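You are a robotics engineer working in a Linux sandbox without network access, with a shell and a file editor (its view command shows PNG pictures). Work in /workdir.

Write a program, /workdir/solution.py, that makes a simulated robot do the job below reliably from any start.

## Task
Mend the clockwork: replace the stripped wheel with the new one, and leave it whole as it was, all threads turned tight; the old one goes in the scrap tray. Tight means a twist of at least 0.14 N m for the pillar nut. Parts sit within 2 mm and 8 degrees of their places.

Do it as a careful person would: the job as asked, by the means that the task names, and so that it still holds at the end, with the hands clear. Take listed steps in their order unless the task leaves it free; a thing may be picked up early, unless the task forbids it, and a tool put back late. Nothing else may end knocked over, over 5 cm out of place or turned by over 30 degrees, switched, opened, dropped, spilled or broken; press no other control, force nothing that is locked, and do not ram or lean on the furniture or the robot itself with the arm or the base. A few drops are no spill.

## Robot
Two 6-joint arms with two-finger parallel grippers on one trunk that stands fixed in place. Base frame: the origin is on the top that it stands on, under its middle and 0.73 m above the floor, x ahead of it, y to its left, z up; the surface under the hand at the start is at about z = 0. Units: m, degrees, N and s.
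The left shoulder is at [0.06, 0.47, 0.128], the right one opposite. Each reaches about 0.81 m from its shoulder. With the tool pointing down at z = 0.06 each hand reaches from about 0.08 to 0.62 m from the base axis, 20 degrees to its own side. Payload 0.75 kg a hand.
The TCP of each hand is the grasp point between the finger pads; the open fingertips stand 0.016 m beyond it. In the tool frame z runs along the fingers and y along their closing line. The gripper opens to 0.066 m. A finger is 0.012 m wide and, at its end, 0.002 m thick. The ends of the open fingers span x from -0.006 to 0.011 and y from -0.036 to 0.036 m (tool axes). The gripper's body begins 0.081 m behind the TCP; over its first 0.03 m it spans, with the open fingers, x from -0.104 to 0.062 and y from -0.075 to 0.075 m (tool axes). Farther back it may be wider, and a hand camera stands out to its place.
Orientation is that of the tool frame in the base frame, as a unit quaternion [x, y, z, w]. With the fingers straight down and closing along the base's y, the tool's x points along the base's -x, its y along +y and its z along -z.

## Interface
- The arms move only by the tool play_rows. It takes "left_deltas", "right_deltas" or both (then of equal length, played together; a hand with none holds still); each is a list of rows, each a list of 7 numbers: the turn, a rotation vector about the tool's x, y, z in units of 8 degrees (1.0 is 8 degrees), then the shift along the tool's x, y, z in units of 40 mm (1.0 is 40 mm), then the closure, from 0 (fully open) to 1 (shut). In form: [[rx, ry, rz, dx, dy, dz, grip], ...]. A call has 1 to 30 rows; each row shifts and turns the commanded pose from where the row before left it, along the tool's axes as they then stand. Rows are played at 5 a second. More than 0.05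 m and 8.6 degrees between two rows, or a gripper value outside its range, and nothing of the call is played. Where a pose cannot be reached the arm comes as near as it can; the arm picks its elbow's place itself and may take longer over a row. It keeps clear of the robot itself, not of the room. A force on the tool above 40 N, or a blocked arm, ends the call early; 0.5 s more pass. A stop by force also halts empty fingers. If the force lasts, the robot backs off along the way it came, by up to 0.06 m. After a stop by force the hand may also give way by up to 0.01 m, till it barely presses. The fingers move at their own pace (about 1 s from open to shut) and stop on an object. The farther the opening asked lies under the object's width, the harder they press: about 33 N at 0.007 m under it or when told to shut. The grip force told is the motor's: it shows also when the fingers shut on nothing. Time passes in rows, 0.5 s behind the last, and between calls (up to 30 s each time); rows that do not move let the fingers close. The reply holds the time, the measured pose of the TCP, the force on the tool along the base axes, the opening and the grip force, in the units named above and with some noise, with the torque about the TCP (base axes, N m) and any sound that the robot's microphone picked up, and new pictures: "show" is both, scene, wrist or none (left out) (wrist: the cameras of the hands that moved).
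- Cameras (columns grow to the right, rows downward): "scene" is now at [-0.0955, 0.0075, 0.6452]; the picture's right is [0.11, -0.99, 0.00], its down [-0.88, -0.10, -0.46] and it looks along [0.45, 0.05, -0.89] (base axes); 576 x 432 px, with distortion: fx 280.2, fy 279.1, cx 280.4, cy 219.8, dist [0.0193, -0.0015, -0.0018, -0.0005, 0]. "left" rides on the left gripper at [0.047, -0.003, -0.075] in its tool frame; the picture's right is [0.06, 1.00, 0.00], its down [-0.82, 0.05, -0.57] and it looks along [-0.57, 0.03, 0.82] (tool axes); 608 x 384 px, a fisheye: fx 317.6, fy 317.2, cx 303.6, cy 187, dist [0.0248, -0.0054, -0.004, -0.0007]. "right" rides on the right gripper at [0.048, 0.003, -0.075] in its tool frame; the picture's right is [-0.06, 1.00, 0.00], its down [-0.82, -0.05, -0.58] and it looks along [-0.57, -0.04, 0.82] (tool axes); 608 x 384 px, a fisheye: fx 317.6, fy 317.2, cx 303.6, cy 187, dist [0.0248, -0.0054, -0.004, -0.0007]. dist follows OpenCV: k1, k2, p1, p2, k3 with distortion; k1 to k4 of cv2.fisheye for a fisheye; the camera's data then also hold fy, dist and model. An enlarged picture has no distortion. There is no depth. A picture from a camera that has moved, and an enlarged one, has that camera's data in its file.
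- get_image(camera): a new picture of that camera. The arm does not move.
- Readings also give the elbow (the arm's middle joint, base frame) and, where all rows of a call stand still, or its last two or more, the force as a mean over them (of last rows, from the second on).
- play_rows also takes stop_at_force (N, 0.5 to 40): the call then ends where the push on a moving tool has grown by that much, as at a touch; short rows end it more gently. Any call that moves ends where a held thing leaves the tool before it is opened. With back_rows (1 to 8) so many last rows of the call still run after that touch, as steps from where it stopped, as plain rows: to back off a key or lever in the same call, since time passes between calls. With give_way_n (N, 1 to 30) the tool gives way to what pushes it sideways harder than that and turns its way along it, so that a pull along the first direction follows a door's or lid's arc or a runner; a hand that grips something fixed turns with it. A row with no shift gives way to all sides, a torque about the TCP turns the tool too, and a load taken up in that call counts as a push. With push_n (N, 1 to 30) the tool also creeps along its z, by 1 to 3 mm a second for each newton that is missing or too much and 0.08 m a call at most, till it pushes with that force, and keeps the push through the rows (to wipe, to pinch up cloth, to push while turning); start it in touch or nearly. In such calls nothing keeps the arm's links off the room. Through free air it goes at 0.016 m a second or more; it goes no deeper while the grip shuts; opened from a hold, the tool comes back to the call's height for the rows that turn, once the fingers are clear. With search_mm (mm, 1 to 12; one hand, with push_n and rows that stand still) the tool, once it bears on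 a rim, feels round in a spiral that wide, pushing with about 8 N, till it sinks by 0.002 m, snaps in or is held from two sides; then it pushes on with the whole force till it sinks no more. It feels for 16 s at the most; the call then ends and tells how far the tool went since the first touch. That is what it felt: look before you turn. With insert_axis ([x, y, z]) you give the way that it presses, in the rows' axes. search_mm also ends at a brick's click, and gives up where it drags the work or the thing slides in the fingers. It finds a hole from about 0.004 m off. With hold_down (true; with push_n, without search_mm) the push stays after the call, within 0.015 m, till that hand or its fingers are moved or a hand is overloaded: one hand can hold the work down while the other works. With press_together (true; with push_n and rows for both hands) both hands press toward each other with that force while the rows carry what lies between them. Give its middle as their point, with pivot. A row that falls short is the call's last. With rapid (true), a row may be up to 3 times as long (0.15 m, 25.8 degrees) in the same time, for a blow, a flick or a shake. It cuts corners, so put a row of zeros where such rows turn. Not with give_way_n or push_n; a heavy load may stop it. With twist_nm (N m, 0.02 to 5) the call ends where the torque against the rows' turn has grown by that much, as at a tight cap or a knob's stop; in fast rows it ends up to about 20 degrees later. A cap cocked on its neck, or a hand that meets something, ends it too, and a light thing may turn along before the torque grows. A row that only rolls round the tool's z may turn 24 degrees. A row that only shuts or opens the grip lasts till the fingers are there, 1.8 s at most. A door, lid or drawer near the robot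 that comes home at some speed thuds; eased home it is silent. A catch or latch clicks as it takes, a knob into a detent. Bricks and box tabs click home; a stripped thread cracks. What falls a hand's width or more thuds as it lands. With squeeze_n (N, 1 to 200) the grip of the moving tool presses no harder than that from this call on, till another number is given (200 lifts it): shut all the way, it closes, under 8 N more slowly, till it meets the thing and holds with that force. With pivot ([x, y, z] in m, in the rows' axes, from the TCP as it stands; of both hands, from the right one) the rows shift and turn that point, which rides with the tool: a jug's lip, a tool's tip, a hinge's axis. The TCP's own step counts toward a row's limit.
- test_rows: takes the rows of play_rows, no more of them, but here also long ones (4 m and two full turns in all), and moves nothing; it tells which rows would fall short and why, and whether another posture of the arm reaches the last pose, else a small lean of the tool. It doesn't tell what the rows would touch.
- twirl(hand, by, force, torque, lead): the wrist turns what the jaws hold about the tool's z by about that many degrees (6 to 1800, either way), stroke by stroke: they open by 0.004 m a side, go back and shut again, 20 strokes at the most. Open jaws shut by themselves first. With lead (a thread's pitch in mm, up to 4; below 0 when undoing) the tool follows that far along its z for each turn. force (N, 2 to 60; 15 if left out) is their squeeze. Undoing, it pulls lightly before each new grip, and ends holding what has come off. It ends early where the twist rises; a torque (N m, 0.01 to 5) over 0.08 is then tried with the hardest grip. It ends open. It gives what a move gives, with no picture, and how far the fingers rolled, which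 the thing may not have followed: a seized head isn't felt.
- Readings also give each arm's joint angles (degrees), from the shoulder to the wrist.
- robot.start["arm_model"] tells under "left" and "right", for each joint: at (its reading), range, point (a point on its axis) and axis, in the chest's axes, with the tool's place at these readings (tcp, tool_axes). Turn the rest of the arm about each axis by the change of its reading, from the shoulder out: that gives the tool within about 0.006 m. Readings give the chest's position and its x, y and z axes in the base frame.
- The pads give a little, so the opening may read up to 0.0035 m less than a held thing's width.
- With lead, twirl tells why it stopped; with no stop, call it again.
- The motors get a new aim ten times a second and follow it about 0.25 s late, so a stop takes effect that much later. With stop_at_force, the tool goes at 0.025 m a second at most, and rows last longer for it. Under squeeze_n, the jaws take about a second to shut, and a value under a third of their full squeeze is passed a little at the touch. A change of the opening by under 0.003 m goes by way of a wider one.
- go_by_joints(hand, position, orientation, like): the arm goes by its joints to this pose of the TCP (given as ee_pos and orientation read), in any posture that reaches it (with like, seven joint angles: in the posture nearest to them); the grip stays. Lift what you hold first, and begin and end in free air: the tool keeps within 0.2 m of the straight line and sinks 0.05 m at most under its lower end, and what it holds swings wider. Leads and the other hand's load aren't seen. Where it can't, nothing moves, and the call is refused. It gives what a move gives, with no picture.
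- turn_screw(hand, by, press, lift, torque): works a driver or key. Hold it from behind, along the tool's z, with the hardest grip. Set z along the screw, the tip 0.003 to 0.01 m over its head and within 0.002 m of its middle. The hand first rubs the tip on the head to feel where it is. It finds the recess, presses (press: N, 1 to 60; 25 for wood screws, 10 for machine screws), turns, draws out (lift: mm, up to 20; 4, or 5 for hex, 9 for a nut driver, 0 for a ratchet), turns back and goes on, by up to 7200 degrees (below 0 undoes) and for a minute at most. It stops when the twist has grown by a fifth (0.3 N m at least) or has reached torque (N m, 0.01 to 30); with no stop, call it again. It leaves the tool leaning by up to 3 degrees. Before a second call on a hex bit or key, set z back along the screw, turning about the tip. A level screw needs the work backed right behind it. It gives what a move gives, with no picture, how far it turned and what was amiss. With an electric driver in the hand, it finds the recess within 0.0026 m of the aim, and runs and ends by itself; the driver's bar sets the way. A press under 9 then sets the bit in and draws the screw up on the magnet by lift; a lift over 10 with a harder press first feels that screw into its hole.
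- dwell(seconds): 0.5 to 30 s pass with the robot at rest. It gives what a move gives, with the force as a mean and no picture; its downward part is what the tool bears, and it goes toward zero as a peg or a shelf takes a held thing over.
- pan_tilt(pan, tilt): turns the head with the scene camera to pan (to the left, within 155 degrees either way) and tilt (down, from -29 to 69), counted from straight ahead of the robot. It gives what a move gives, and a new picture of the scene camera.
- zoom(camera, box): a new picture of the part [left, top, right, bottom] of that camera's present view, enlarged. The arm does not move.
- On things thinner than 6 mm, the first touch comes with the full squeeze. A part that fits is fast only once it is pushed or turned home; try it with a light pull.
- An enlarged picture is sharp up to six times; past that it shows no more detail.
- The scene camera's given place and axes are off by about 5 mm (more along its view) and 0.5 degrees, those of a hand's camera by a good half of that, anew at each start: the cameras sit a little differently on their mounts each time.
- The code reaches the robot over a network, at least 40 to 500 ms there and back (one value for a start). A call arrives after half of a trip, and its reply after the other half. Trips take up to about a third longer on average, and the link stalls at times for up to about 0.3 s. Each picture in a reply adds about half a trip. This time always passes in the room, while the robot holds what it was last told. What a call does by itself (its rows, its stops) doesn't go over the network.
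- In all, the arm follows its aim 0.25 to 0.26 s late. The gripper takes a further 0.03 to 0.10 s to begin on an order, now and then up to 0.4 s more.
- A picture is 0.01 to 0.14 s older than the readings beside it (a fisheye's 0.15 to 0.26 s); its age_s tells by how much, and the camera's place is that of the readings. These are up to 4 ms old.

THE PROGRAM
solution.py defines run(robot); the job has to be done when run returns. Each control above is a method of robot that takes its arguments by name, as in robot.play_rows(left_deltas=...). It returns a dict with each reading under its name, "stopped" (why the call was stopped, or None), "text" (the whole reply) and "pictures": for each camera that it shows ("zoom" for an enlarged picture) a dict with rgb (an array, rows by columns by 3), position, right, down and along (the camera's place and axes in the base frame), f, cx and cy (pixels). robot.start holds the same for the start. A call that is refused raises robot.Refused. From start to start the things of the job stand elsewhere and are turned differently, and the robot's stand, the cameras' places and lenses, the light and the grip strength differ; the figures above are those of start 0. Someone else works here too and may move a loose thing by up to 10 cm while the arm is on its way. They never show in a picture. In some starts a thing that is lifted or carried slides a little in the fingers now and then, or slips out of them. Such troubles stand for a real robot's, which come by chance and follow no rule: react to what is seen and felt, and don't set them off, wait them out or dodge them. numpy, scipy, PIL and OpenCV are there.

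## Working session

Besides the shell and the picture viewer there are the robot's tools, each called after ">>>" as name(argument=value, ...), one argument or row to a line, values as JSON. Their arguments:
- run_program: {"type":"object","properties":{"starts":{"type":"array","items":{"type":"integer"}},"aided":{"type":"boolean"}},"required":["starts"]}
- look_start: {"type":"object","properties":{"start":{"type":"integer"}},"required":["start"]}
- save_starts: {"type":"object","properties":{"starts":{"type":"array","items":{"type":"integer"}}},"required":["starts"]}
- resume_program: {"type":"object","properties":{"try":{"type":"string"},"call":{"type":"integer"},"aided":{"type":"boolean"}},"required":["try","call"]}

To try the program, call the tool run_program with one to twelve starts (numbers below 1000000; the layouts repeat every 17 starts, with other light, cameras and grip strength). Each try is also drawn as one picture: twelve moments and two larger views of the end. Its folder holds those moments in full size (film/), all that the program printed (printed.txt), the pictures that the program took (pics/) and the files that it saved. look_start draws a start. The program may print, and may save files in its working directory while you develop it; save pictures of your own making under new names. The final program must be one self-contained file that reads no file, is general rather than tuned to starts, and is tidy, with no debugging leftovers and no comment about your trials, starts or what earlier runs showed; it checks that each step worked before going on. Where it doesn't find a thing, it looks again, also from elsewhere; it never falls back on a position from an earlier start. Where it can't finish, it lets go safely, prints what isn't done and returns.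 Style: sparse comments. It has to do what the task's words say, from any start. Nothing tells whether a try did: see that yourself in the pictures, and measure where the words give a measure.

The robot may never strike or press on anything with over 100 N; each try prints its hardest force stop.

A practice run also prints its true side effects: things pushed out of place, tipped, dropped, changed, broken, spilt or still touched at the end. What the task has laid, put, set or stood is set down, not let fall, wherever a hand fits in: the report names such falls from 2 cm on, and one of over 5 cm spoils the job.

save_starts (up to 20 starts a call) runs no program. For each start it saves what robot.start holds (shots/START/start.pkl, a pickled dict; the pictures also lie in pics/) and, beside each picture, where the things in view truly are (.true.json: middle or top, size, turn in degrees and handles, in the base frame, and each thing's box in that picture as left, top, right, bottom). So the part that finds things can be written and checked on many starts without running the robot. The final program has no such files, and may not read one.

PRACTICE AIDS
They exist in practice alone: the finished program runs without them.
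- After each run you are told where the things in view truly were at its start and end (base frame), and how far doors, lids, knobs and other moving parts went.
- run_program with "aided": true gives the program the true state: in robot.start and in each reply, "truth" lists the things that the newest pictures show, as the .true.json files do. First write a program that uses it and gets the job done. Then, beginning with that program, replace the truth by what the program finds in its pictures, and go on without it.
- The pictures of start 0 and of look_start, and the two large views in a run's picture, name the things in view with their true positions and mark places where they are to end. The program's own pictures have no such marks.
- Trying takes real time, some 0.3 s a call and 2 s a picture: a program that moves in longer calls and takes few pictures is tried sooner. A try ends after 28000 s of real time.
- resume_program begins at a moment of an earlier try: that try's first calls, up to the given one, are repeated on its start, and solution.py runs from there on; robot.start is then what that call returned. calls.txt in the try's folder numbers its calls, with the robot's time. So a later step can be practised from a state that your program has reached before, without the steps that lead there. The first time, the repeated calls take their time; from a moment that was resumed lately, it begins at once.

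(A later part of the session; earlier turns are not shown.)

```bash
cd /workdir && cat src/a_core.py src/b_model.py
```

```text
"""Mend the clockwork: swap the stripped wheel for the new one.

Lengths are in mm and angles in degrees. Poses are 4 x 4 matrices.
"""
import cv2
import numpy as np
from scipy.spatial.transform import Rotation


# ---------------------------------------------------------------- geometry

X, Y, Z = np.eye(3)


def shift(x=0.0, y=0.0, z=0.0):
    T = np.eye(4)
    T[:3, 3] = x, y, z
    return T


def turn(axis, degrees=1.0):
    T = np.eye(4)
    T[:3, :3] = Rotation.from_rotvec(np.asarray(axis, float) * degrees, degrees=True).as_matrix()
    return T


def inv(T):
    return np.linalg.inv(T)


def carry(T, points):
    return np.asarray(points, float) @ T[:3, :3].T + T[:3, 3]


def unit(v):
    return v / np.maximum(np.linalg.norm(v, axis=-1, keepdims=True), 1e-9)


def norm(v):
    return float(np.linalg.norm(v))


def wrap(degrees, period=360.0):
    return (degrees + period / 2) % period - period / 2


def heading(v):
    return float(np.degrees(np.arctan2(v[1], v[0])))


def tilt_of(T):
    return float(np.degrees(np.arccos(np.clip(T[2, 2], -1, 1))))


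def swing(a, b):
    """The shortest turn that takes direction a to direction b."""
    axis = np.cross(a, b)
    return turn(unit(axis), np.degrees(np.arctan2(norm(axis), np.dot(a, b))))


def moved(T, step):
    """T shifted by step[:3] and turned by step[3:] about its own origin, in outer axes."""
    out = turn(step[3:]) @ T
    out[:3, 3] = T[:3, 3] + step[:3]
    return out


def step_between(A, B):
    spin = Rotation.from_matrix(B[:3, :3] @ A[:3, :3].T).as_rotvec(degrees=True)
    return np.r_[B[:3, 3] - A[:3, 3], spin]


def upright(T, z=0.0):
    return shift(*T[:2, 3], z) @ turn(Z, heading(T[:3, 0]))


def spun(T, angles):
    return [T @ turn(Z, angle) for angle in angles]


def ring(radius, count, at=(0, 0)):
    a = np.arange(count) * 2 * np.pi / count
    return np.c_[np.cos(a), np.sin(a)] * radius + at


def box(half_x, half_y, at=(0, 0)):
    return np.array([(-1, -1), (1, -1), (1, 1), (-1, 1)]) * (half_x, half_y) + at


def inside(outline, points):
    a, b = outline, np.roll(outline, -1, 0)
    x, y = points[:, :1], points[:, 1:2]
    cut = a[:, 0] + (y - a[:, 1]) * (b[:, 0] - a[:, 0]) / (b[:, 1] - a[:, 1] + 1e-12)
    return (((a[:, 1] > y) != (b[:, 1] > y)) & (x < cut)).sum(1) % 2 == 1


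def lifted(points, z):
    return np.c_[points, np.full(len(points), z)]


# ---------------------------------------------------------------- shapes and their edges

# How a shape differs from what lies beside it in a picture.
ANY, WARM, COOL, DARK, LIGHT = range(5)


def edge_rows(points, along, outward, look):
    n = len(points)
    return np.c_[points, np.broadcast_to(along, (n, 3)), np.broadcast_to(outward, (n, 3)),
                 np.broadcast_to(look, (n,))]


class Slab:
    """An outline between two heights. Counter-clockwise is a solid, clockwise a hole in one."""

    def __init__(self, outline, low, high, look=ANY, pace=1.0, hides=True, foot=True):
        self.outline = np.asarray(outline, float)
        self.low, self.high, self.look = low, high, look
        self.solid, self.foot = hides and high > low, foot and high > low
        side = np.roll(self.outline, -1, 0) - self.outline
        length = np.linalg.norm(side, axis=1)
        end = np.cumsum(length)
        way = np.arange(pace / 2, end[-1], pace) if pace else np.zeros(0)
        k = np.searchsorted(end, way)
        self.along = unit(side)[k]
        self.points = self.outline[k] + self.along * (way - end[k] + length[k])[:, None]
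        self.outward = self.along[:, ::-1] * (1, -1)

    def edges(self, eye):
        wall = ((eye[:2] - self.points) * self.outward).sum(1) > 0
        wall &= self.high > self.low
        near, far = (self.high, self.low) if eye[2] > self.low else (self.low, self.high)
        along, outward = lifted(self.along, 0), lifted(self.outward, 0)
        rim = edge_rows(lifted(self.points, near), along, outward, np.where(wall, ANY, self.look))
        foot = edge_rows(lifted(self.points, far), along, outward, self.look)
        return np.r_[rim, foot[wall & self.foot]]

    def crossing(self, points, eye):
        """Where the sight lines from the points enter and leave this shape's heights."""
        rise = eye[2] - points[:, 2] + 1e-9
        t = np.sort(np.c_[self.low - points[:, 2], self.high - points[:, 2]] / rise[:, None])
        start = 0.3 / np.linalg.norm(eye - points, axis=1)
        t0, t1 = np.maximum(t[:, 0], start), np.minimum(t[:, 1], 1)
        ray = eye[:2] - points[:, :2]
        return t1 > t0, points[:, :2] + ray * t0[:, None], points[:, :2] + ray * t1[:, None]

    def hides(self, points, eye):
        hit, a, b = self.crossing(points, eye)
        a, b = a[hit], b[hit]
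        hit[hit] = inside(self.outline, (a + b) / 2) | inside(self.outline, b)
        return hit

    def corners(self):
        return lifted(self.outline, self.low), lifted(self.outline, self.high)


class Rod(Slab):
    """An upright cylinder, or a cone if the top has another radius."""

    def __init__(self, radius, low, high, look=ANY, pace=1.0, at=(0, 0), top=None, rim=True, foot=False):
        self.at, self.radius = np.asarray(at, float), radius
        self.top = radius if top is None else top
        super().__init__(ring(self.top, 48, at), low, high, look, pace if rim else 0, foot=foot)
        self.share = np.arange(pace / 2, high - low, pace) / (high - low) if pace else np.zeros(0)

    def edges(self, eye):
        rows = [super().edges(eye)]
        to_eye = eye[:2] - self.at
        slope = (self.top - self.radius) / (self.high - self.low)
        cos = (self.radius + slope * (eye[2] - self.low)) / max(norm(to_eye), 1e-6)
        if abs(cos) < 0.9:
            for sign in (1, -1):
                a = np.radians(heading(to_eye)) + sign * np.arccos(cos)
                out = np.array([np.cos(a), np.sin(a), 0])
                low = np.r_[self.at, self.low] + out * self.radius
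                span = np.r_[self.at, self.high] + out * self.top - low
                rows.append(edge_rows(low + self.share[:, None] * span, unit(span), out, self.look))
        return np.concatenate(rows)

    def hides(self, points, eye):
        hit, a, b = self.crossing(points, eye)
        t = np.clip(((self.at - a) * (b - a)).sum(1) / (((b - a) ** 2).sum(1) + 1e-9), 0, 1)
        miss = np.linalg.norm(a + (b - a) * t[:, None] - self.at, axis=1)
        return hit & (miss < min(self.radius, self.top) - 0.02)

    def corners(self):
        return (lifted(ring(self.radius, 30, self.at), self.low),
                lifted(ring(self.top, 30, self.at), self.high))


class Disc(Rod):
    """A wheel's disc, which hides nothing that is seen through its windows."""

    def __init__(self, radius, low, high, windows):
        super().__init__(radius, low, high, pace=0)
        self.windows = windows

    def hides(self, points, eye):
        hit = super().hides(points, eye)
        _, a, b = self.crossing(points[hit], eye)
        hit[hit] = ~np.any([inside(window, a) & inside(window, b) for window in self.windows], 0)
        return hit


class Placed:
    """A shape at a pose of its own among other shapes."""

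    def __init__(self, shape, T):
        self.shape, self.pose, self.back, self.solid = shape, T, inv(T), shape.solid

    def edges(self, eye):
        rows, R = self.shape.edges(carry(self.back, eye)), self.pose[:3, :3]
        return np.c_[carry(self.pose, rows[:, :3]), rows[:, 3:6] @ R.T, rows[:, 6:9] @ R.T, rows[:, 9]]

    def hides(self, points, eye):
        return self.shape.hides(carry(self.back, points), carry(self.back, eye))


def placed(shapes, T):
    return [Placed(shape, T) for shape in shapes]


def circle(radius, z, at=(0, 0), look=DARK, pace=0.7):
    return Slab(ring(radius, 32, at), z, z, look, pace)


def visible_edges(shapes, eye):
    """Rows of point, direction, outward side and look, for the edges that the eye can see."""
    rows = np.concatenate([shape.edges(eye) for shape in shapes])
    for shape in shapes:
        if shape.solid:
            rows = rows[~shape.hides(rows[:, :3] + 0.02 * rows[:, 6:9], eye)]
    return rows


# ---------------------------------------------------------------- fitting shapes to pictures

def tones(rgb):
    """Lightness and warmth (yellow against blue) on a log scale."""
    log = np.log(rgb + 14.0)
    return log.mean(-1), (log[..., 0] + log[..., 1]) / 2 - log[..., 2]


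def edge_strength(look, light, warm):
    """0 to 1 for steps in lightness and warmth, from inside a shape to outside."""
    either = np.sqrt(light ** 2 + warm ** 2)
    step = np.select([look == WARM, look == COOL, look == DARK, look == LIGHT],
                     [-warm, warm, light, -light], either * 0.8)
    step = np.maximum(step, 0.3 * either) ** 2
    return step / (step + 0.16 ** 2)


def strength_across(slopes, nx, ny, look=ANY):
    light, warm = slopes[..., 0] * nx + slopes[..., 1] * ny, slopes[..., 2] * nx + slopes[..., 3] * ny
    square_on = (light ** 2 + warm ** 2) / ((slopes ** 2).sum(-1) + 1e-6)
    return edge_strength(look, light, warm) * square_on ** 3


def eighths(normal):
    """Which of eight ways each edge faces."""
    return np.round(np.arctan2(normal[:, 1], normal[:, 0]) * 8 / np.pi).astype(int) % 8


def thinned(pixels, pace):
    return np.unique((pixels // pace) @ (1, 10000), return_index=True)[1]


class Fit:
    def __init__(self, pose, score=0.0):
        self.pose, self.score = pose, float(score)


class Picture:
    """An enlarged picture. Poses given to its methods are in the camera's axes."""

    def __init__(self, shot):
        self.rgb = cv2.GaussianBlur(shot["rgb"].astype(np.float32), (0, 0), 0.7)
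        self.f, self.centre = shot["f"], np.array([shot["cx"], shot["cy"]])
        self.size = np.array(self.rgb.shape[1::-1])
        self.read = shift(*np.array(shot["position"]) * 1000)
        self.read[:3, :3] = Rotation.from_matrix(np.c_[shot["right"], shot["down"], shot["along"]]).as_matrix()
        self.camera = self.read
        self.covered = np.zeros(self.rgb.shape[:2], np.uint8)

    def project(self, points):
        return points[..., :2] / np.maximum(points[..., 2:], 5.0) * self.f + self.centre

    def rays(self, pixels):
        return lifted((np.reshape(pixels, (-1, 2)) - self.centre) / self.f, 1.0)

    def colours(self, pixels):
        pixels = pixels.astype(np.float32)
        return cv2.remap(self.rgb, pixels[..., 0], pixels[..., 1], cv2.INTER_LINEAR,
                         borderMode=cv2.BORDER_REPLICATE)

    def cover(self, points, margin=4):
        hull = cv2.convexHull(np.clip(self.project(points), -5000, 5000).round().astype(np.int32))
        cv2.fillConvexPoly(self.covered, hull, 1)
        cv2.polylines(self.covered, [hull], True, 1, 2 * margin)

    def cover_shapes(self, shapes, T):
        for shape in shapes:
            if isinstance(shape, Rod):
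                self.cover(carry(T, np.concatenate(shape.corners())))
            elif shape.solid:
                for face in shape.corners():
                    face = [self.project(carry(T, face)).round().astype(np.int32)]
                    cv2.fillPoly(self.covered, face, 1)
                    cv2.polylines(self.covered, face, True, 1, 8)

    def shows(self, points):
        pixels = self.project(points)
        ok = (points[:, 2] > 20) & (pixels > 2).all(1) & (pixels < self.size - 3).all(1)
        u, v = pixels[ok].round().astype(int).T
        ok[ok] = self.covered[v, u] == 0
        return ok

    def outline(self, shapes, T, whole=False):
        """The visible edge rows, their pixels and their outward normals in the picture."""
        rows = visible_edges(shapes, inv(T)[:3, 3])
        rows = rows[self.shows(carry(T, rows[:, :3])) | whole]
        pixels = self.project(carry(T, rows[:, :3]))
        along = self.project(carry(T, rows[:, :3] + 0.05 * rows[:, 3:6])) - pixels
        out = self.project(carry(T, rows[:, :3] + 0.05 * rows[:, 6:9])) - pixels
        normal = unit(along)[:, ::-1] * (1, -1)
        return rows, pixels, normal * np.where((normal * out).sum(1) < 0, -1, 1)[:, None]

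    def steps_near(self, pixels, normal, look, reach):
        """Offsets along the normals of the colour steps within reach, and their strengths."""
        way = np.arange(-reach - 3, reach + 4.0)
        line = pixels[:, None] + way[None, :, None] * normal[:, None]
        side = (normal[:, ::-1] * (1, -1))[:, None]
        rgb = sum(self.colours(line + k * side) for k in (-1.3, 0, 1.3)) / 3
        slope = np.linalg.norm(rgb[:, 3:-1] - rgb[:, 1:-3], axis=2)
        a, b, c = slope[:, :-2], slope[:, 1:-1], slope[:, 2:]
        offset = way[3:-3] + np.clip((c - a) / (2 * (2 * b - a - c) + 1e-6), -0.5, 0.5)
        light, warm = (t[:, 5:-1] - t[:, 1:-5] for t in tones(rgb))
        strength = edge_strength(look[:, None], light, warm) * ((b >= a) & (b > c) & (b > 3.0))
        best = np.argsort(-strength, axis=1)[:, :5]
        return np.take_along_axis(offset, best, 1), np.take_along_axis(strength, best, 1)

    def slopes(self, blur):
        light, warm = (cv2.GaussianBlur(t, (0, 0), blur) for t in tones(self.rgb))
        slopes = np.dstack([*np.gradient(light)[::-1], *np.gradient(warm)[::-1]]) * 2 * blur
        slopes[self.covered > 0] = 0
        return slopes

    def search(self, shapes, poses, reach, keep, blur, up):
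        """The best few of the poses, each slid square to up by at most reach pixels."""
        pad = int(reach) + 2
        slopes = np.pad(self.slopes(blur), ((pad, pad), (pad, pad), (0, 0)))
        pace = max(2, int(1.5 * blur))
        way = np.arange(-(int(reach) // pace), int(reach) // pace + 1) * pace
        du, dv = (g.ravel() for g in np.meshgrid(way, way))
        found = []
        for T in poses:
            rows, pixels, normal = self.outline(shapes, T)
            if len(rows) < 10:
                continue
            pick = np.linspace(0, len(rows) - 1, min(len(rows), 220)).astype(int)
            u, v = (pixels[pick].round().astype(int) + pad).T
            nx, ny = normal[pick, :1].astype(np.float32), normal[pick, 1:].astype(np.float32)
            score = strength_across(slopes[v[:, None] + dv, u[:, None] + du], nx, ny, rows[pick, 9:10]).mean(0)
            for _ in range(keep):
                k = int(score.argmax())
                middle = carry(T, rows[:, :3]).mean(0)
                ray = self.rays(self.project(middle) + (du[k], dv[k]))[0]
                found.append((score[k], shift(*ray * (middle @ up) / (ray @ up) - middle) @ T))
                score[np.hypot(du - du[k], dv - dv[k]) < 3 * pace] = 0
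        return [T for _, T in sorted(found, key=lambda f: -f[0])[:keep]]

    def fit(self, shapes, T, spread, reach=8, expected=None, axes=None):
        """Refine pose T. spread is how far it may lie from the expected pose, along and about axes."""
        expected = T if expected is None else expected
        axes = expected[:3, :3] if axes is None else axes
        spread = np.repeat(spread, 6 // len(spread))
        belief = np.kron(np.eye(2), axes.T) / spread[:, None]
        belief = belief.T @ belief
        fit = Fit(T)
        while True:
            rows, pixels, normal = self.outline(shapes, T)
            if len(rows) < 10:
                return fit
            offset, strength = self.steps_near(pixels, normal, rows[:, 9], int(np.ceil(reach)) + 1)
            width = max(reach / 2, 0.8)
            for _ in range(5):
                points = carry(T, rows[:, :3])
                miss = offset - ((self.project(points) - pixels) * normal).sum(1)[:, None]
                match = strength * np.exp(-0.5 * (miss / width) ** 2)
                share = match ** 2 / ((match ** 2).sum(1, keepdims=True) + 0.03)
                pull = np.c_[normal, -(normal * points[:, :2]).sum(1) / points[:, 2]] * self.f / points[:, 2:]
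                J = np.c_[pull, np.radians(np.cross(points - T[:3, 3], pull))] / (2 * width)
                H = J.T @ (J * share.sum(1)[:, None]) + belief
                push = J.T @ (share * miss).sum(1) / (2 * width) + belief @ step_between(T, expected)
                T = moved(T, np.linalg.solve(H, push))
            if width <= 0.8:
                match = (strength * np.exp(-0.5 * (miss / 1.2) ** 2)).max(1)
                return Fit(T, match.sum() / (len(match) + 15))
            reach /= 2

    def find(self, shapes, poses, spread, reach, keep=3, blur=2.0, axes=None):
        starts = self.search(shapes, poses, reach, keep, blur, Z if axes is None else axes[:, 2])
        fits = [self.fit(shapes, T, spread, 4 * blur, axes=axes) for T in starts]
        return max(fits, key=lambda f: f.score, default=Fit(poses[0]))

    def locate(self, shapes, poses, spread, reach, keep=3, blur=2.0, camera=None):
        """Like find, but in the axes that the camera's pose is given in, with reach in mm."""
        camera = self.camera if camera is None else camera
        back = inv(camera)
        reach = reach * self.f / norm((back @ poses[0])[:3, 3])
        fit = self.find(shapes, [back @ T for T in poses], spread, reach, keep, blur, back[:3, :3])
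        fit.pose = camera @ fit.pose
        return fit

    def edge_maps(self, known, scale):
        """Maps of the edges that face each of eight ways, without those of the known shapes."""
        slopes, maps = 3.5 * self.slopes(1.0), []
        _, pixels, normal = self.outline(known, inv(self.camera))
        for way in ring(1, 16)[:8].astype(np.float32):
            steep = np.hypot(slopes[..., :2] @ way, slopes[..., 2:] @ way)
            across = cv2.line(np.zeros((5, 5), np.uint8), *np.round(2 + 2 * np.array([way, -way])).astype(int), 1)
            maps.append(strength_across(slopes, *way) * (steep >= cv2.dilate(steep, across)))
            for pixel in pixels[np.abs(normal @ way) > 0.8].round().astype(int):
                cv2.circle(maps[-1], pixel, round(1.3 * scale), 0, -1)
        return (255 * np.array(maps)).astype(np.uint8)

    def attitudes(self, part, middle, cell):
        """Each attitude of a part at this point, with the cells and ways of its edges."""
        ray, centre = unit(middle), self.project(middle)
        for tilt in range(0, 181, 12):
            for spin in np.arange(0, part.period, 12 / max(np.sin(np.radians(tilt)), 0.01)):
                T = shift(*middle) @ swing(Z, ray) @ turn(X, tilt) @ turn(Z, spin) @ shift(*-part.middle)
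                _, pixels, normal = self.outline(part.shapes, T, whole=True)
                pick = thinned(pixels, cell)
                for roll in range(0, 360, 12):
                    R = turn(Z, roll)[:2, :2]
                    cells = np.round((pixels[pick] - centre) @ R.T / cell).astype(int)
                    yield turn(ray, roll) @ T, cells, eighths(normal[pick] @ R.T)

    def hunt(self, part, near, reach, known):
        """Find a part within reach of a point. It may lie anyhow, but resting attitudes count more."""
        middle = carry(inv(self.camera), near)
        scale = self.f / middle[2]
        cell, pad = max(2, round(scale * part.radius / 11)), 20
        maps = self.edge_maps(known, scale)
        fine, wide = (np.array([cv2.dilate(m, np.ones((k, k))) for m in maps]) for k in (3, 3 * cell // 2 | 1))
        coarse = np.array([cv2.blur(m, (cell | 1,) * 2)[::cell, ::cell] for m in wide])
        windows = np.lib.stride_tricks.sliding_window_view(
            np.pad(coarse, ((0, 0), (pad, pad), (pad, pad))), coarse.shape[1:], axis=(1, 2))
        places = self.rays(np.dstack(np.indices(coarse.shape[1:])[::-1]) * cell) * middle[2]
        in_reach = np.linalg.norm(places - middle, axis=1) < reach
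        found = []
        for T, cells, ways in self.attitudes(part, middle, cell):
            u, v = np.clip(cells + pad, 0, 2 * pad).T
            score = windows[ways, v, u].sum(0, dtype=np.uint16).ravel() * in_reach
            found.append((score.max() / (len(ways) + 10), places[score.argmax()], T))
        starts = []
        for _, at, T in sorted(found, key=lambda f: -f[0])[:1500]:
            turns = [norm(step_between(T, U)[3:]) for spot, U in starts if norm(at - spot) < part.radius / 2]
            if len(turns) < 16 and min(turns, default=180) > 20:
                starts.append((at, T))
            if len(starts) == 48:
                break
        fits = []
        for at, T in starts:
            axes = swing(Z, unit(at))[:3, :3]
            T = self.fit(part.shapes, shift(*at - middle) @ T, (5, 5, 12, 10, 10, 10), 1.5 * cell, axes=axes).pose
            fits.append(Fit(self.camera @ T, self.match(part, T, fine, scale)))
            T = inv(self.camera) @ part.at_rest(self.camera @ T)
            T = self.fit(part.shapes, T, (5, 5, 12, 1, 1, 1), 1.5 * cell, axes=axes).pose
            fits.append(Fit(self.camera @ T, 1.1 * self.match(part, T, fine, scale)))
        return fits

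    def match(self, part, T, maps, scale):
        """The share of the part's outline that lies on the edges of the maps."""
        _, pixels, normal = self.outline(part.shapes, T, whole=True)
        pick = thinned(pixels, scale)
        u, v = np.clip(pixels[pick].round(), 0, self.size - 1).astype(int).T
        return maps[eighths(normal[pick]), v, u].sum() / 255 / (len(pick) + 15)


# ---------------------------------------------------------------- what the things look like

# The frame's origin is on the table under the middle of its plate, with y toward the barrel.
PLATE_TOP, BUSH_TOP, BRIDGE_LOW, BRIDGE_TOP, THREAD_TOP, STUD_TOP = 19.2, 29.1, 55.4, 58.4, 63.3, 69.2
PITCH = 0.8
PILLARS = [(-26.15, -1.8), (8.0, -76.15)]
BUSHES = [(0.0, 0.2), (9.4, -20.9), (0.7, -39.0), (2.95, -58.05)]
BARREL_BRIDGE = [(-37.3, 42.1), (-36.8, 33.3), (10.0, 19.9), (14.7, 24.5), (7.9, 46.4), (32.6, 73.1),
                 (24.3, 82.2), (-13.8, 56.2)]
FRAME = [Slab(box(38, 87), 16, 19, WARM, 2.0),
         Slab(box(43.9, 108.8), 0, 5.2, DARK, 4.0),
         Slab(BARREL_BRIDGE, 37.7, 40.7, ANY, 2.5),
         Rod(9.95, 40.7, 43.1, COOL, 2.0, (-3.1, 52.3)),
         *[circle(3.55, 41.75, at, COOL, 1.2) for at in [(-32.15, 37.35), (27.15, 76.3)]],
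         *[circle(3.5, 5.8, (0, y), LIGHT, 1.2) for y in (-101.2, 101.2)],
         *[Slab(box(9, 10, (x, y)), 5, 18.9, pace=0) for x in (-35, 35) for y in (-83, 83)],
         *[shape for at in BUSHES for shape in (Rod(4, 19, BUSH_TOP, ANY, 1.2, at),
                                                circle(2.55, BUSH_TOP, at, ANY))],
         *[shape for at in PILLARS for shape in (Rod(4.5, 19, BRIDGE_LOW, ANY, 1.5, at, foot=True),
                                                 Rod(2.5, BRIDGE_LOW, 67, ANY, 1.0, at, rim=False),
                                                 Rod(2.5, 67, STUD_TOP, ANY, 0.6, at, top=1.6))]]

NUT_HEIGHT = 8.8
NUT = [Rod(10.15, 0.4, NUT_HEIGHT - 0.4, ANY, 1.5, foot=True),
       *[shape for z in (0, NUT_HEIGHT) for shape in (circle(9.3, z, look=ANY, pace=1.0), circle(2.9, z, pace=0.4))]]

BRIDGE_OUTLINE = [(7.0, 6.25), (-33.0, 6.4), (-33.0, -9.6), (-8.2, -9.8), (-8.0, -42.1), (-0.8, -83.7),
                  (15.3, -83.8), (12.1, -59.9), (17.05, -20.7)]
BRIDGE = [Slab(BRIDGE_OUTLINE, 0, 3, ANY, 1.5), *[circle(1.97, 3, at, ANY) for at in BUSHES],
          *[circle(2.9, 3, at, ANY) for at in PILLARS]]


def arbor(low):
    """The shaft above a wheel, and both pivots. The origin is at the tip of the lower pivot."""
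    return [Rod(0.35, 0, 1.9, ANY, 0.5, top=1.5, rim=False), Rod(1.5, 1.9, 10, ANY, 1.5, rim=False),
            Rod(2.5, low, 35.8, ANY, 1.2, rim=False), circle(2.5, 35.8, look=ANY, pace=0.4),
            Rod(1.5, 35.8, 39.4, ANY, 0.7, rim=False), Rod(1.5, 39.4, 41.3, ANY, 0.5, top=0.35)]


def wheel(top, inner, outer, spokes):
    windows = []
    for spoke in np.radians(np.arange(spokes) * 360 / spokes - 90):
        arcs = []
        for radius, way in ((inner, -1), (5.0, 1)):
            half = np.arcsin(1.2 / radius)
            angles = spoke + np.linspace(half, 2 * np.pi / spokes - half, 12)[::way]
            arcs.append(np.c_[np.cos(angles), np.sin(angles)] * radius)
        windows.append(np.concatenate(arcs))
    return [*[Slab(window, top - 2, top, hides=False) for window in windows],
            Disc(outer, top - 2, top, windows), Rod(4, top, top + 2, ANY, 1.2), Rod(4.2, top - 5, top - 2, pace=0),
            Rod(2.5, 10, top - 5, ANY, 1.2, rim=False), *arbor(top + 2)]


THIRD_WHEEL = wheel(15.3, 15.4, 18.5, 4)
FOURTH_WHEEL = wheel(18.3, 12.4, 15.5, 3)
ESCAPE_WHEEL = wheel(21.3, 9.2, 12.5, 5)
ANCHOR = [Slab([(11.75, 12.55), (-14.0, 10.2), (-15.0, 5.65), (-3.0, -4.1), (2.9, -4.1), (13.7, 7.95)],
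               22.4, 24.4, COOL, 1.0),
          Rod(2.5, 10, 22.4, ANY, 1.5, rim=False, foot=True), *arbor(24.4)]

BLOCK_TOP, HOLE_DEPTH = 18.0, 10.0
BLOCK_HOLES = [(x, y) for x in (-24, 24) for y in (-48, 0, 48)]
BLOCK = [Slab(box(46, 72), 0, BLOCK_TOP, WARM, 2.0, foot=False),
         *[circle(2, BLOCK_TOP, at, pace=0.5) for at in BLOCK_HOLES]]

TRAY_FLOOR = 4.0
TRAY = [Slab(box(39.7, 49.7), 1, 21, WARM, 2.0)]
```

```bash
cd /workdir && cat src/c_arm.py
```

```text
# ---------------------------------------------------------------- arms

class Trouble(Exception):
    """A step did not work out."""


class NoWay(Trouble):
    """A hand, or what it holds, cannot get to its goal."""


class Missing(Trouble):
    def __init__(self, thing):
        super().__init__(f"the {thing.name} is not where it should be")
        self.thing = thing


FULL_GAP = 66.0
PINCH = np.array([3.6, 0.0, 16.0])  # midway between the ends of the fingers, in the tool's axes
FRICTION = np.array([0.25, 0.55, 0.3, 0.1, 0.1, 0.3])  # how far each joint trails its aim
FINGER = np.array([[(-1.3, 0, 16), (9, 0, 16), (9, 1.5, 16), (-1.3, 1, 16)],
                   [(-12.5, 0, -50), (19, 13, -25), (19, 35, -40), (0, 40, -50)]])  # its end and its root
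WRIST, ARM_LENGTH = -200 * Z, 596.0
HAND_VIEW = [180, 0, 430, 250]
WIDE_VIEW = [120, 0, 490, 370]


def hand_down(x, y, z, yaw=90.0, lean=0.0):
    """Fingers down, the camera looking toward yaw; lean tips the wrist back toward the camera."""
    return shift(x, y, z) @ turn(Z, yaw) @ turn(Y, 180 - lean)


def pinch_at(point, yaw=90.0, lean=0.0):
    return hand_down(*point, yaw, lean) @ shift(*-PINCH)


class FingerOutline:
    solid = False

    def __init__(self, gap):
        rows = []
        for side in (1, -1):
            for a, b, outward, count in [((9.0, 0, 15.85), (-1.3, 0, 16), Z, 20),
                                         ((-1.3, 0, 16), (-12.5, 0, -50), -X, 45),
                                         ((9.0, 0.3, 16), (17.4, 10.2, -19), X + Y, 20)]:
                a, b = ((np.array(p) + Y * gap / 2) * (1, side, 1) for p in (a, b))
                points = a + np.linspace(0.1, 0.9, count)[:, None] * (b - a)
                rows.append(edge_rows(points, unit(b - a), outward * (1, side, 1), DARK))
        self.rows = np.concatenate(rows)

    def edges(self, eye):
        return self.rows


class Arm:
    """One arm. Its read pose is corrected from pictures, and its aim allows for joint friction."""

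    JOINTS = (0, 1, 3, 4, 5, 6)

    def __init__(self, robot, side):
        self.robot, self.side = robot, side
        self.links = robot.start["arm_model"][side]
        self.chest = np.array(robot.start["chest position"]) * 1000
        self.shoulder = self.chest + np.array(self.links["point"][1]) * 1000
        self.usual_yaw = 90 if side == "right" else -90
        self.posture = list(robot.start[side + "_joint angles"])
        self.note(robot.start)
        self.aim = self.read
        self.grip = 0.0
        self.mount = np.eye(4)
        self.sag = np.zeros(6)
        # Offsets of the six joints, then x, y and yaw of the table as the scene camera sees it.
        self.errors = np.zeros(9)
        self.doubt = np.diag([1.5, 0.7, 0.7, 2.5, 2.5, 2.5, 6, 6, 0.6]) ** 2
        self.rest_error = np.zeros(6)
        self.fixed = False
        self.part = None

    def note(self, reply):
        self.read = shift(*np.array(reply[self.side + "_ee_pos"]) * 1000)
        self.read[:3, :3] = Rotation.from_quat(reply[self.side + "_orientation"]).as_matrix()
        self.gap = reply[self.side + "_finger_gap"] * 1000
        self.angles = np.array(reply[self.side + "_joint angles"])[list(self.JOINTS)]
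        self.push, self.twist = reply[self.side + "_ft_force"][2], reply[self.side + "_wrist_torque"][2]
        self.jacobian = self.jacobian_at(self.angles)
        return reply

    def jacobian_at(self, angles):
        T, axes, points = np.eye(4), [], []
        for joint, angle in zip(self.JOINTS, angles):
            axis, point = unit(np.array(self.links["axis"][joint])), np.array(self.links["point"][joint]) * 1000
            axes.append(T[:3, :3] @ axis)
            points.append(carry(T, point))
            T = T @ shift(*point) @ turn(axis, angle - self.links["at"][joint]) @ shift(*-point)
        tcp = carry(T, np.array(self.links["tcp"]) * 1000)
        return np.c_[np.radians(np.cross(axes, tcp - points)), axes].T

    # Where the hand truly is

    def error_effects(self):
        yaw = np.r_[np.radians(np.cross(Z, self.read[:3, 3])), Z]
        return np.c_[self.jacobian, np.eye(6)[:, :2], yaw]

    @property
    def pose(self):
        return moved(self.read, self.error_effects() @ self.errors + self.rest_error)

    def correct(self, pose):
        """Take in a hand pose that was measured from a picture."""
        A, seen = self.error_effects(), step_between(self.read, pose)
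        doubt = self.doubt + np.diag([0.03] * 6 + [0] * 3) ** 2
        gain = doubt @ A.T @ inv(A @ doubt @ A.T + np.diag(np.repeat([1.0, 0.3], 3)) ** 2)
        self.errors = self.errors + gain @ (seen - A @ self.errors)
        self.doubt = doubt - gain @ A @ doubt
        self.rest_error = seen - A @ self.errors
        self.fixed = True

    def look(self, view=HAND_VIEW):
        trace_note(self)
        picture = Picture(self.robot.zoom(camera=self.side, box=view)["pictures"]["zoom"])
        for side in (1, -1):
            picture.cover(carry(inv(self.mount), (FINGER.reshape(-1, 3) + Y * self.gap / 2) * (1, side, 1)))
        picture.camera = self.pose @ self.mount
        return picture

    def find_mount(self):
        """Find where the camera sits on the hand from the outline of the open fingers."""
        picture = Picture(self.robot.zoom(camera=self.side, box=WIDE_VIEW)["pictures"]["zoom"])
        given = inv(picture.read) @ self.read
        fingers = [FingerOutline(self.gap)]
        fit = picture.find(fingers, [shift(z=z) @ given for z in range(-9, 10, 3)], (5, 0.4), 36, keep=5)
        fit = picture.fit(fingers, fit.pose, (5, 0.4), 4, expected=given)
        self.mount = inv(fit.pose)
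        return fit.score > 0.55

    # Moving

    def rows_to(self, aims, far, wide):
        rows, last = [], self.aim
        for aim in aims:
            step = step_between(last, aim)
            count = max(1, int(np.ceil(max(norm(step[:3]) / far, norm(step[3:]) / wide))))
            for _ in range(count):
                R = last[:3, :3]
                row = np.r_[R.T @ step[3:] / count / 8, R.T @ step[:3] / count / 40, self.grip]
                rows.append(row.round(7).tolist())
                last = moved(last, step / count)
        return rows

    def play(self, aims, **options):
        rows = self.rows_to(aims, *((100, 25.5) if options.get("rapid") else (38, 7.8)))
        for first in range(0, len(rows), 30):
            reply = self.note(self.robot.play_rows(**{self.side + "_deltas": rows[first:first + 30]}, **options))
            if reply["stopped"] or "out of reach" in reply["text"]:
                self.aim = self.read
                if reply["stopped"]:
                    raise Trouble(reply["stopped"])
                raise NoWay(f"the {self.side} arm is at the end of its reach")
        self.aim = aims[-1]

    def open_to(self, gap, squeeze=200):
        self.grip = float(np.clip(1 - gap / FULL_GAP, 0, 1))
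        self.play([self.aim], squeeze_n=squeeze)

    @property
    def is_empty(self):
        return self.gap < 1.2

    @property
    def behind(self):
        """How far each joint is behind its aim, apart from its sag."""
        return np.linalg.solve(self.jacobian, step_between(self.read, self.aim)) - self.sag

    def learn_sag(self, way, rate):
        expected = np.where(way != 0, way * FRICTION, np.clip(self.behind, -FRICTION, FRICTION))
        self.sag = self.sag + rate * np.clip(self.behind - expected, -0.8, 0.8)

    def nudge(self, turns, pace=4.0, free=True):
        """A short move. Each joint's aim first takes up its friction, so that all start together."""
        way = np.sign(turns) * (np.abs(turns) > 0.02)
        start, step = moved(self.read, self.jacobian @ (self.sag + way * FRICTION)), self.jacobian @ turns
        count = int(np.ceil(max(norm(step[:3]), 3 * norm(step[3:]), 0.1) / pace))
        self.play([moved(start, step * min(k / count, 1)) for k in range(1, count + 2)])
        if free:
            self.learn_sag(way, 0.3)
        return way

    def relax(self):
        self.nudge(np.zeros(6), free=False)

    def plan(self, goal, point, height, tilt):
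        """Joint turns toward a goal, exact sideways at a point of the tool. The big joints move
        in jerks, so they are left alone while height and tilt are within their allowances."""
        lever = np.eye(6)
        lever[:3, 3:] = np.radians(np.cross(np.eye(3), self.pose[:3, :3] @ point)).T
        weigh = lever / np.array([0.1, 0.1, height, tilt, tilt, 0.3])[:, None]
        J, error = weigh @ self.jacobian, weigh @ step_between(self.pose, goal)
        plans = []
        for big in ([], [0], [1], [2], [0, 1], [0, 2], [1, 2], [0, 1, 2]):
            turns = np.zeros(6)
            turns[big + [3, 4, 5]] = np.linalg.lstsq(J[:, big + [3, 4, 5]], error, rcond=None)[0]
            plans.append((norm(J @ turns - error) ** 2 + len(big), turns))
        return min(plans, key=lambda p: p[0])[1]

    def miss(self, goal, point=PINCH):
        return np.r_[carry(goal, point) - carry(self.pose, point), step_between(self.pose, goal)[3:]]

    def settle(self, goal, points=(PINCH,), side=0.8, height=0.8, tilt=0.8, tries=10):
        """Nudge until the given points of the tool are on their marks, coming down in stages."""
        middle, sag = np.mean(points, 0), self.sag
        for attempt in range(tries + 1):
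            miss = self.miss(goal, middle)
            aside, drop = max(norm(self.miss(goal, point)[:2]) for point in points), -miss[2]
            trace("   settle", miss, aside, self.sag, self.push)
            if (np.abs([aside, drop, norm(miss[3:5]), miss[5]]) < (side, 1.3 * height, 1.7 * tilt, 1.2)).all():
                return
            spare = drop if aside > 3.5 and drop > 0 else max(0, 0.3 * (drop - 4), drop - 16)
            if attempt < tries:
                self.nudge(self.plan(shift(z=spare) @ goal, middle, height, tilt))
            if self.push > 11:
                break
        if self.push > 11 or aside > side + 3:
            self.sag = sag
            raise Trouble(f"something is in the way of the {self.side} hand")

    def aim_for(self, goal):
        return moved(goal, step_between(self.pose, self.read) + self.jacobian @ self.sag)

    def drawn_in(self, goal):
        """The goal, moved toward the shoulder if it lies beyond the arm's length."""
        out = carry(self.aim_for(goal), WRIST) - self.shoulder
        beyond = norm(out[:2]) - np.sqrt(max(ARM_LENGTH ** 2 - out[2] ** 2, 0))
        return shift(*-unit(out[:2]) * np.clip(beyond, 0, 30)) @ goal

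    def bearing(self, T):
        return heading(T[:3, 3] - self.shoulder)

    def stretch(self, T):
        return norm(T[:2, 3] - self.shoulder[:2])

    def yaw_of(self, T):
        """A hand pose's yaw, counted the way round that the wrist can go."""
        return self.bearing(T) + wrap(heading(T[:3, 1]) - 90 - self.bearing(T))

    def path(self, start, goals, pace=30.0):
        """Poses along straight lines through the goals, easing in and out of each."""
        poses = []
        for last, goal in zip([start, *goals], goals):
            spin = np.r_[0, 0, 0, Z * (self.yaw_of(goal) - self.yaw_of(last))]
            step = step_between(moved(last, spin), goal)
            count = int(np.ceil(1.57 * max(norm(step[:3]) / pace, norm(step[3:] + spin[3:]) * 2 / pace))) + 1
            shares = (1 - np.cos(np.linspace(0, np.pi, count + 1)[1:])) / 2
            poses += [moved(moved(last, spin * s), step * s) for s in shares]
        return poses

    def can_reach(self, *goals):
        aims = self.path(self.aim, [self.aim_for(goal) for goal in goals], 150)
        reply = self.robot.test_rows(**{self.side + "_deltas": self.rows_to(aims, 1000, 180)[:30]})
        return "fall short" not in reply["text"]

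    def glide(self, *goals):
        """A long move through free air."""
        aims = [self.aim, *map(self.aim_for, goals)]
        self.play(self.path(aims[0], aims[1:]) + aims[-1:], rapid=True)
        last = [step for step in map(step_between, aims, aims[1:]) if norm(step) > 5][-1:]
        turns = np.linalg.solve(self.jacobian, sum(last, np.zeros(6)))
        trace("   glide", self.pose[:3, 3], self.yaw_of(self.pose), self.behind + self.sag, np.sign(turns))
        self.learn_sag(np.sign(turns) * (np.abs(turns) > 1.5), 0.6)

    def go_by_joints(self, goal):
        try:
            reply = self.note(self.robot.go_by_joints(
                hand=self.side, position=(goal[:3, 3] / 1000).tolist(), like=self.posture,
                orientation=Rotation.from_matrix(goal[:3, :3]).as_quat().tolist()))
        except self.robot.Refused:
            return
        self.aim = self.read if reply["stopped"] else goal

    def turns_for(self, shift_by):
        return np.linalg.solve(self.jacobian, np.r_[shift_by, 0, 0, 0])

    def rise(self, height):
        goal = self.read[2, 3] + height
        self.nudge(self.turns_for(height * Z), pace=3.0, free=False)
        if self.read[2, 3] < goal - max(2, height / 4):
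            self.nudge(self.turns_for((goal + 1 - self.read[2, 3]) * Z), pace=3.0, free=False)

    def lower(self, goal, point=PINCH, beyond=3.0):
        """Step down toward the goal until something bears the hand. Tells the height left over."""
        step, drag = 2.5, None
        for _ in range(24):
            before = self.miss(goal, point)
            if before[2] > beyond:
                break
            way = self.nudge(self.turns_for(np.r_[0.6 * before[:2], -step]), pace=1.3, free=False)
            gained = self.miss(goal, point)[2] - before[2]
            drag = min(self.push, 6.0) if drag is None else drag
            trace("   lower", self.miss(goal, point), step, gained, self.push)
            if gained < 0.6 and (self.push > drag + 4 or step > 5):
                break
            if gained > 0.6 and self.push < drag + 1.5:
                self.learn_sag(way, 0.2)
            step = step + 1 if gained < 0.6 else 2.5
        return -self.miss(goal, point)[2]
```

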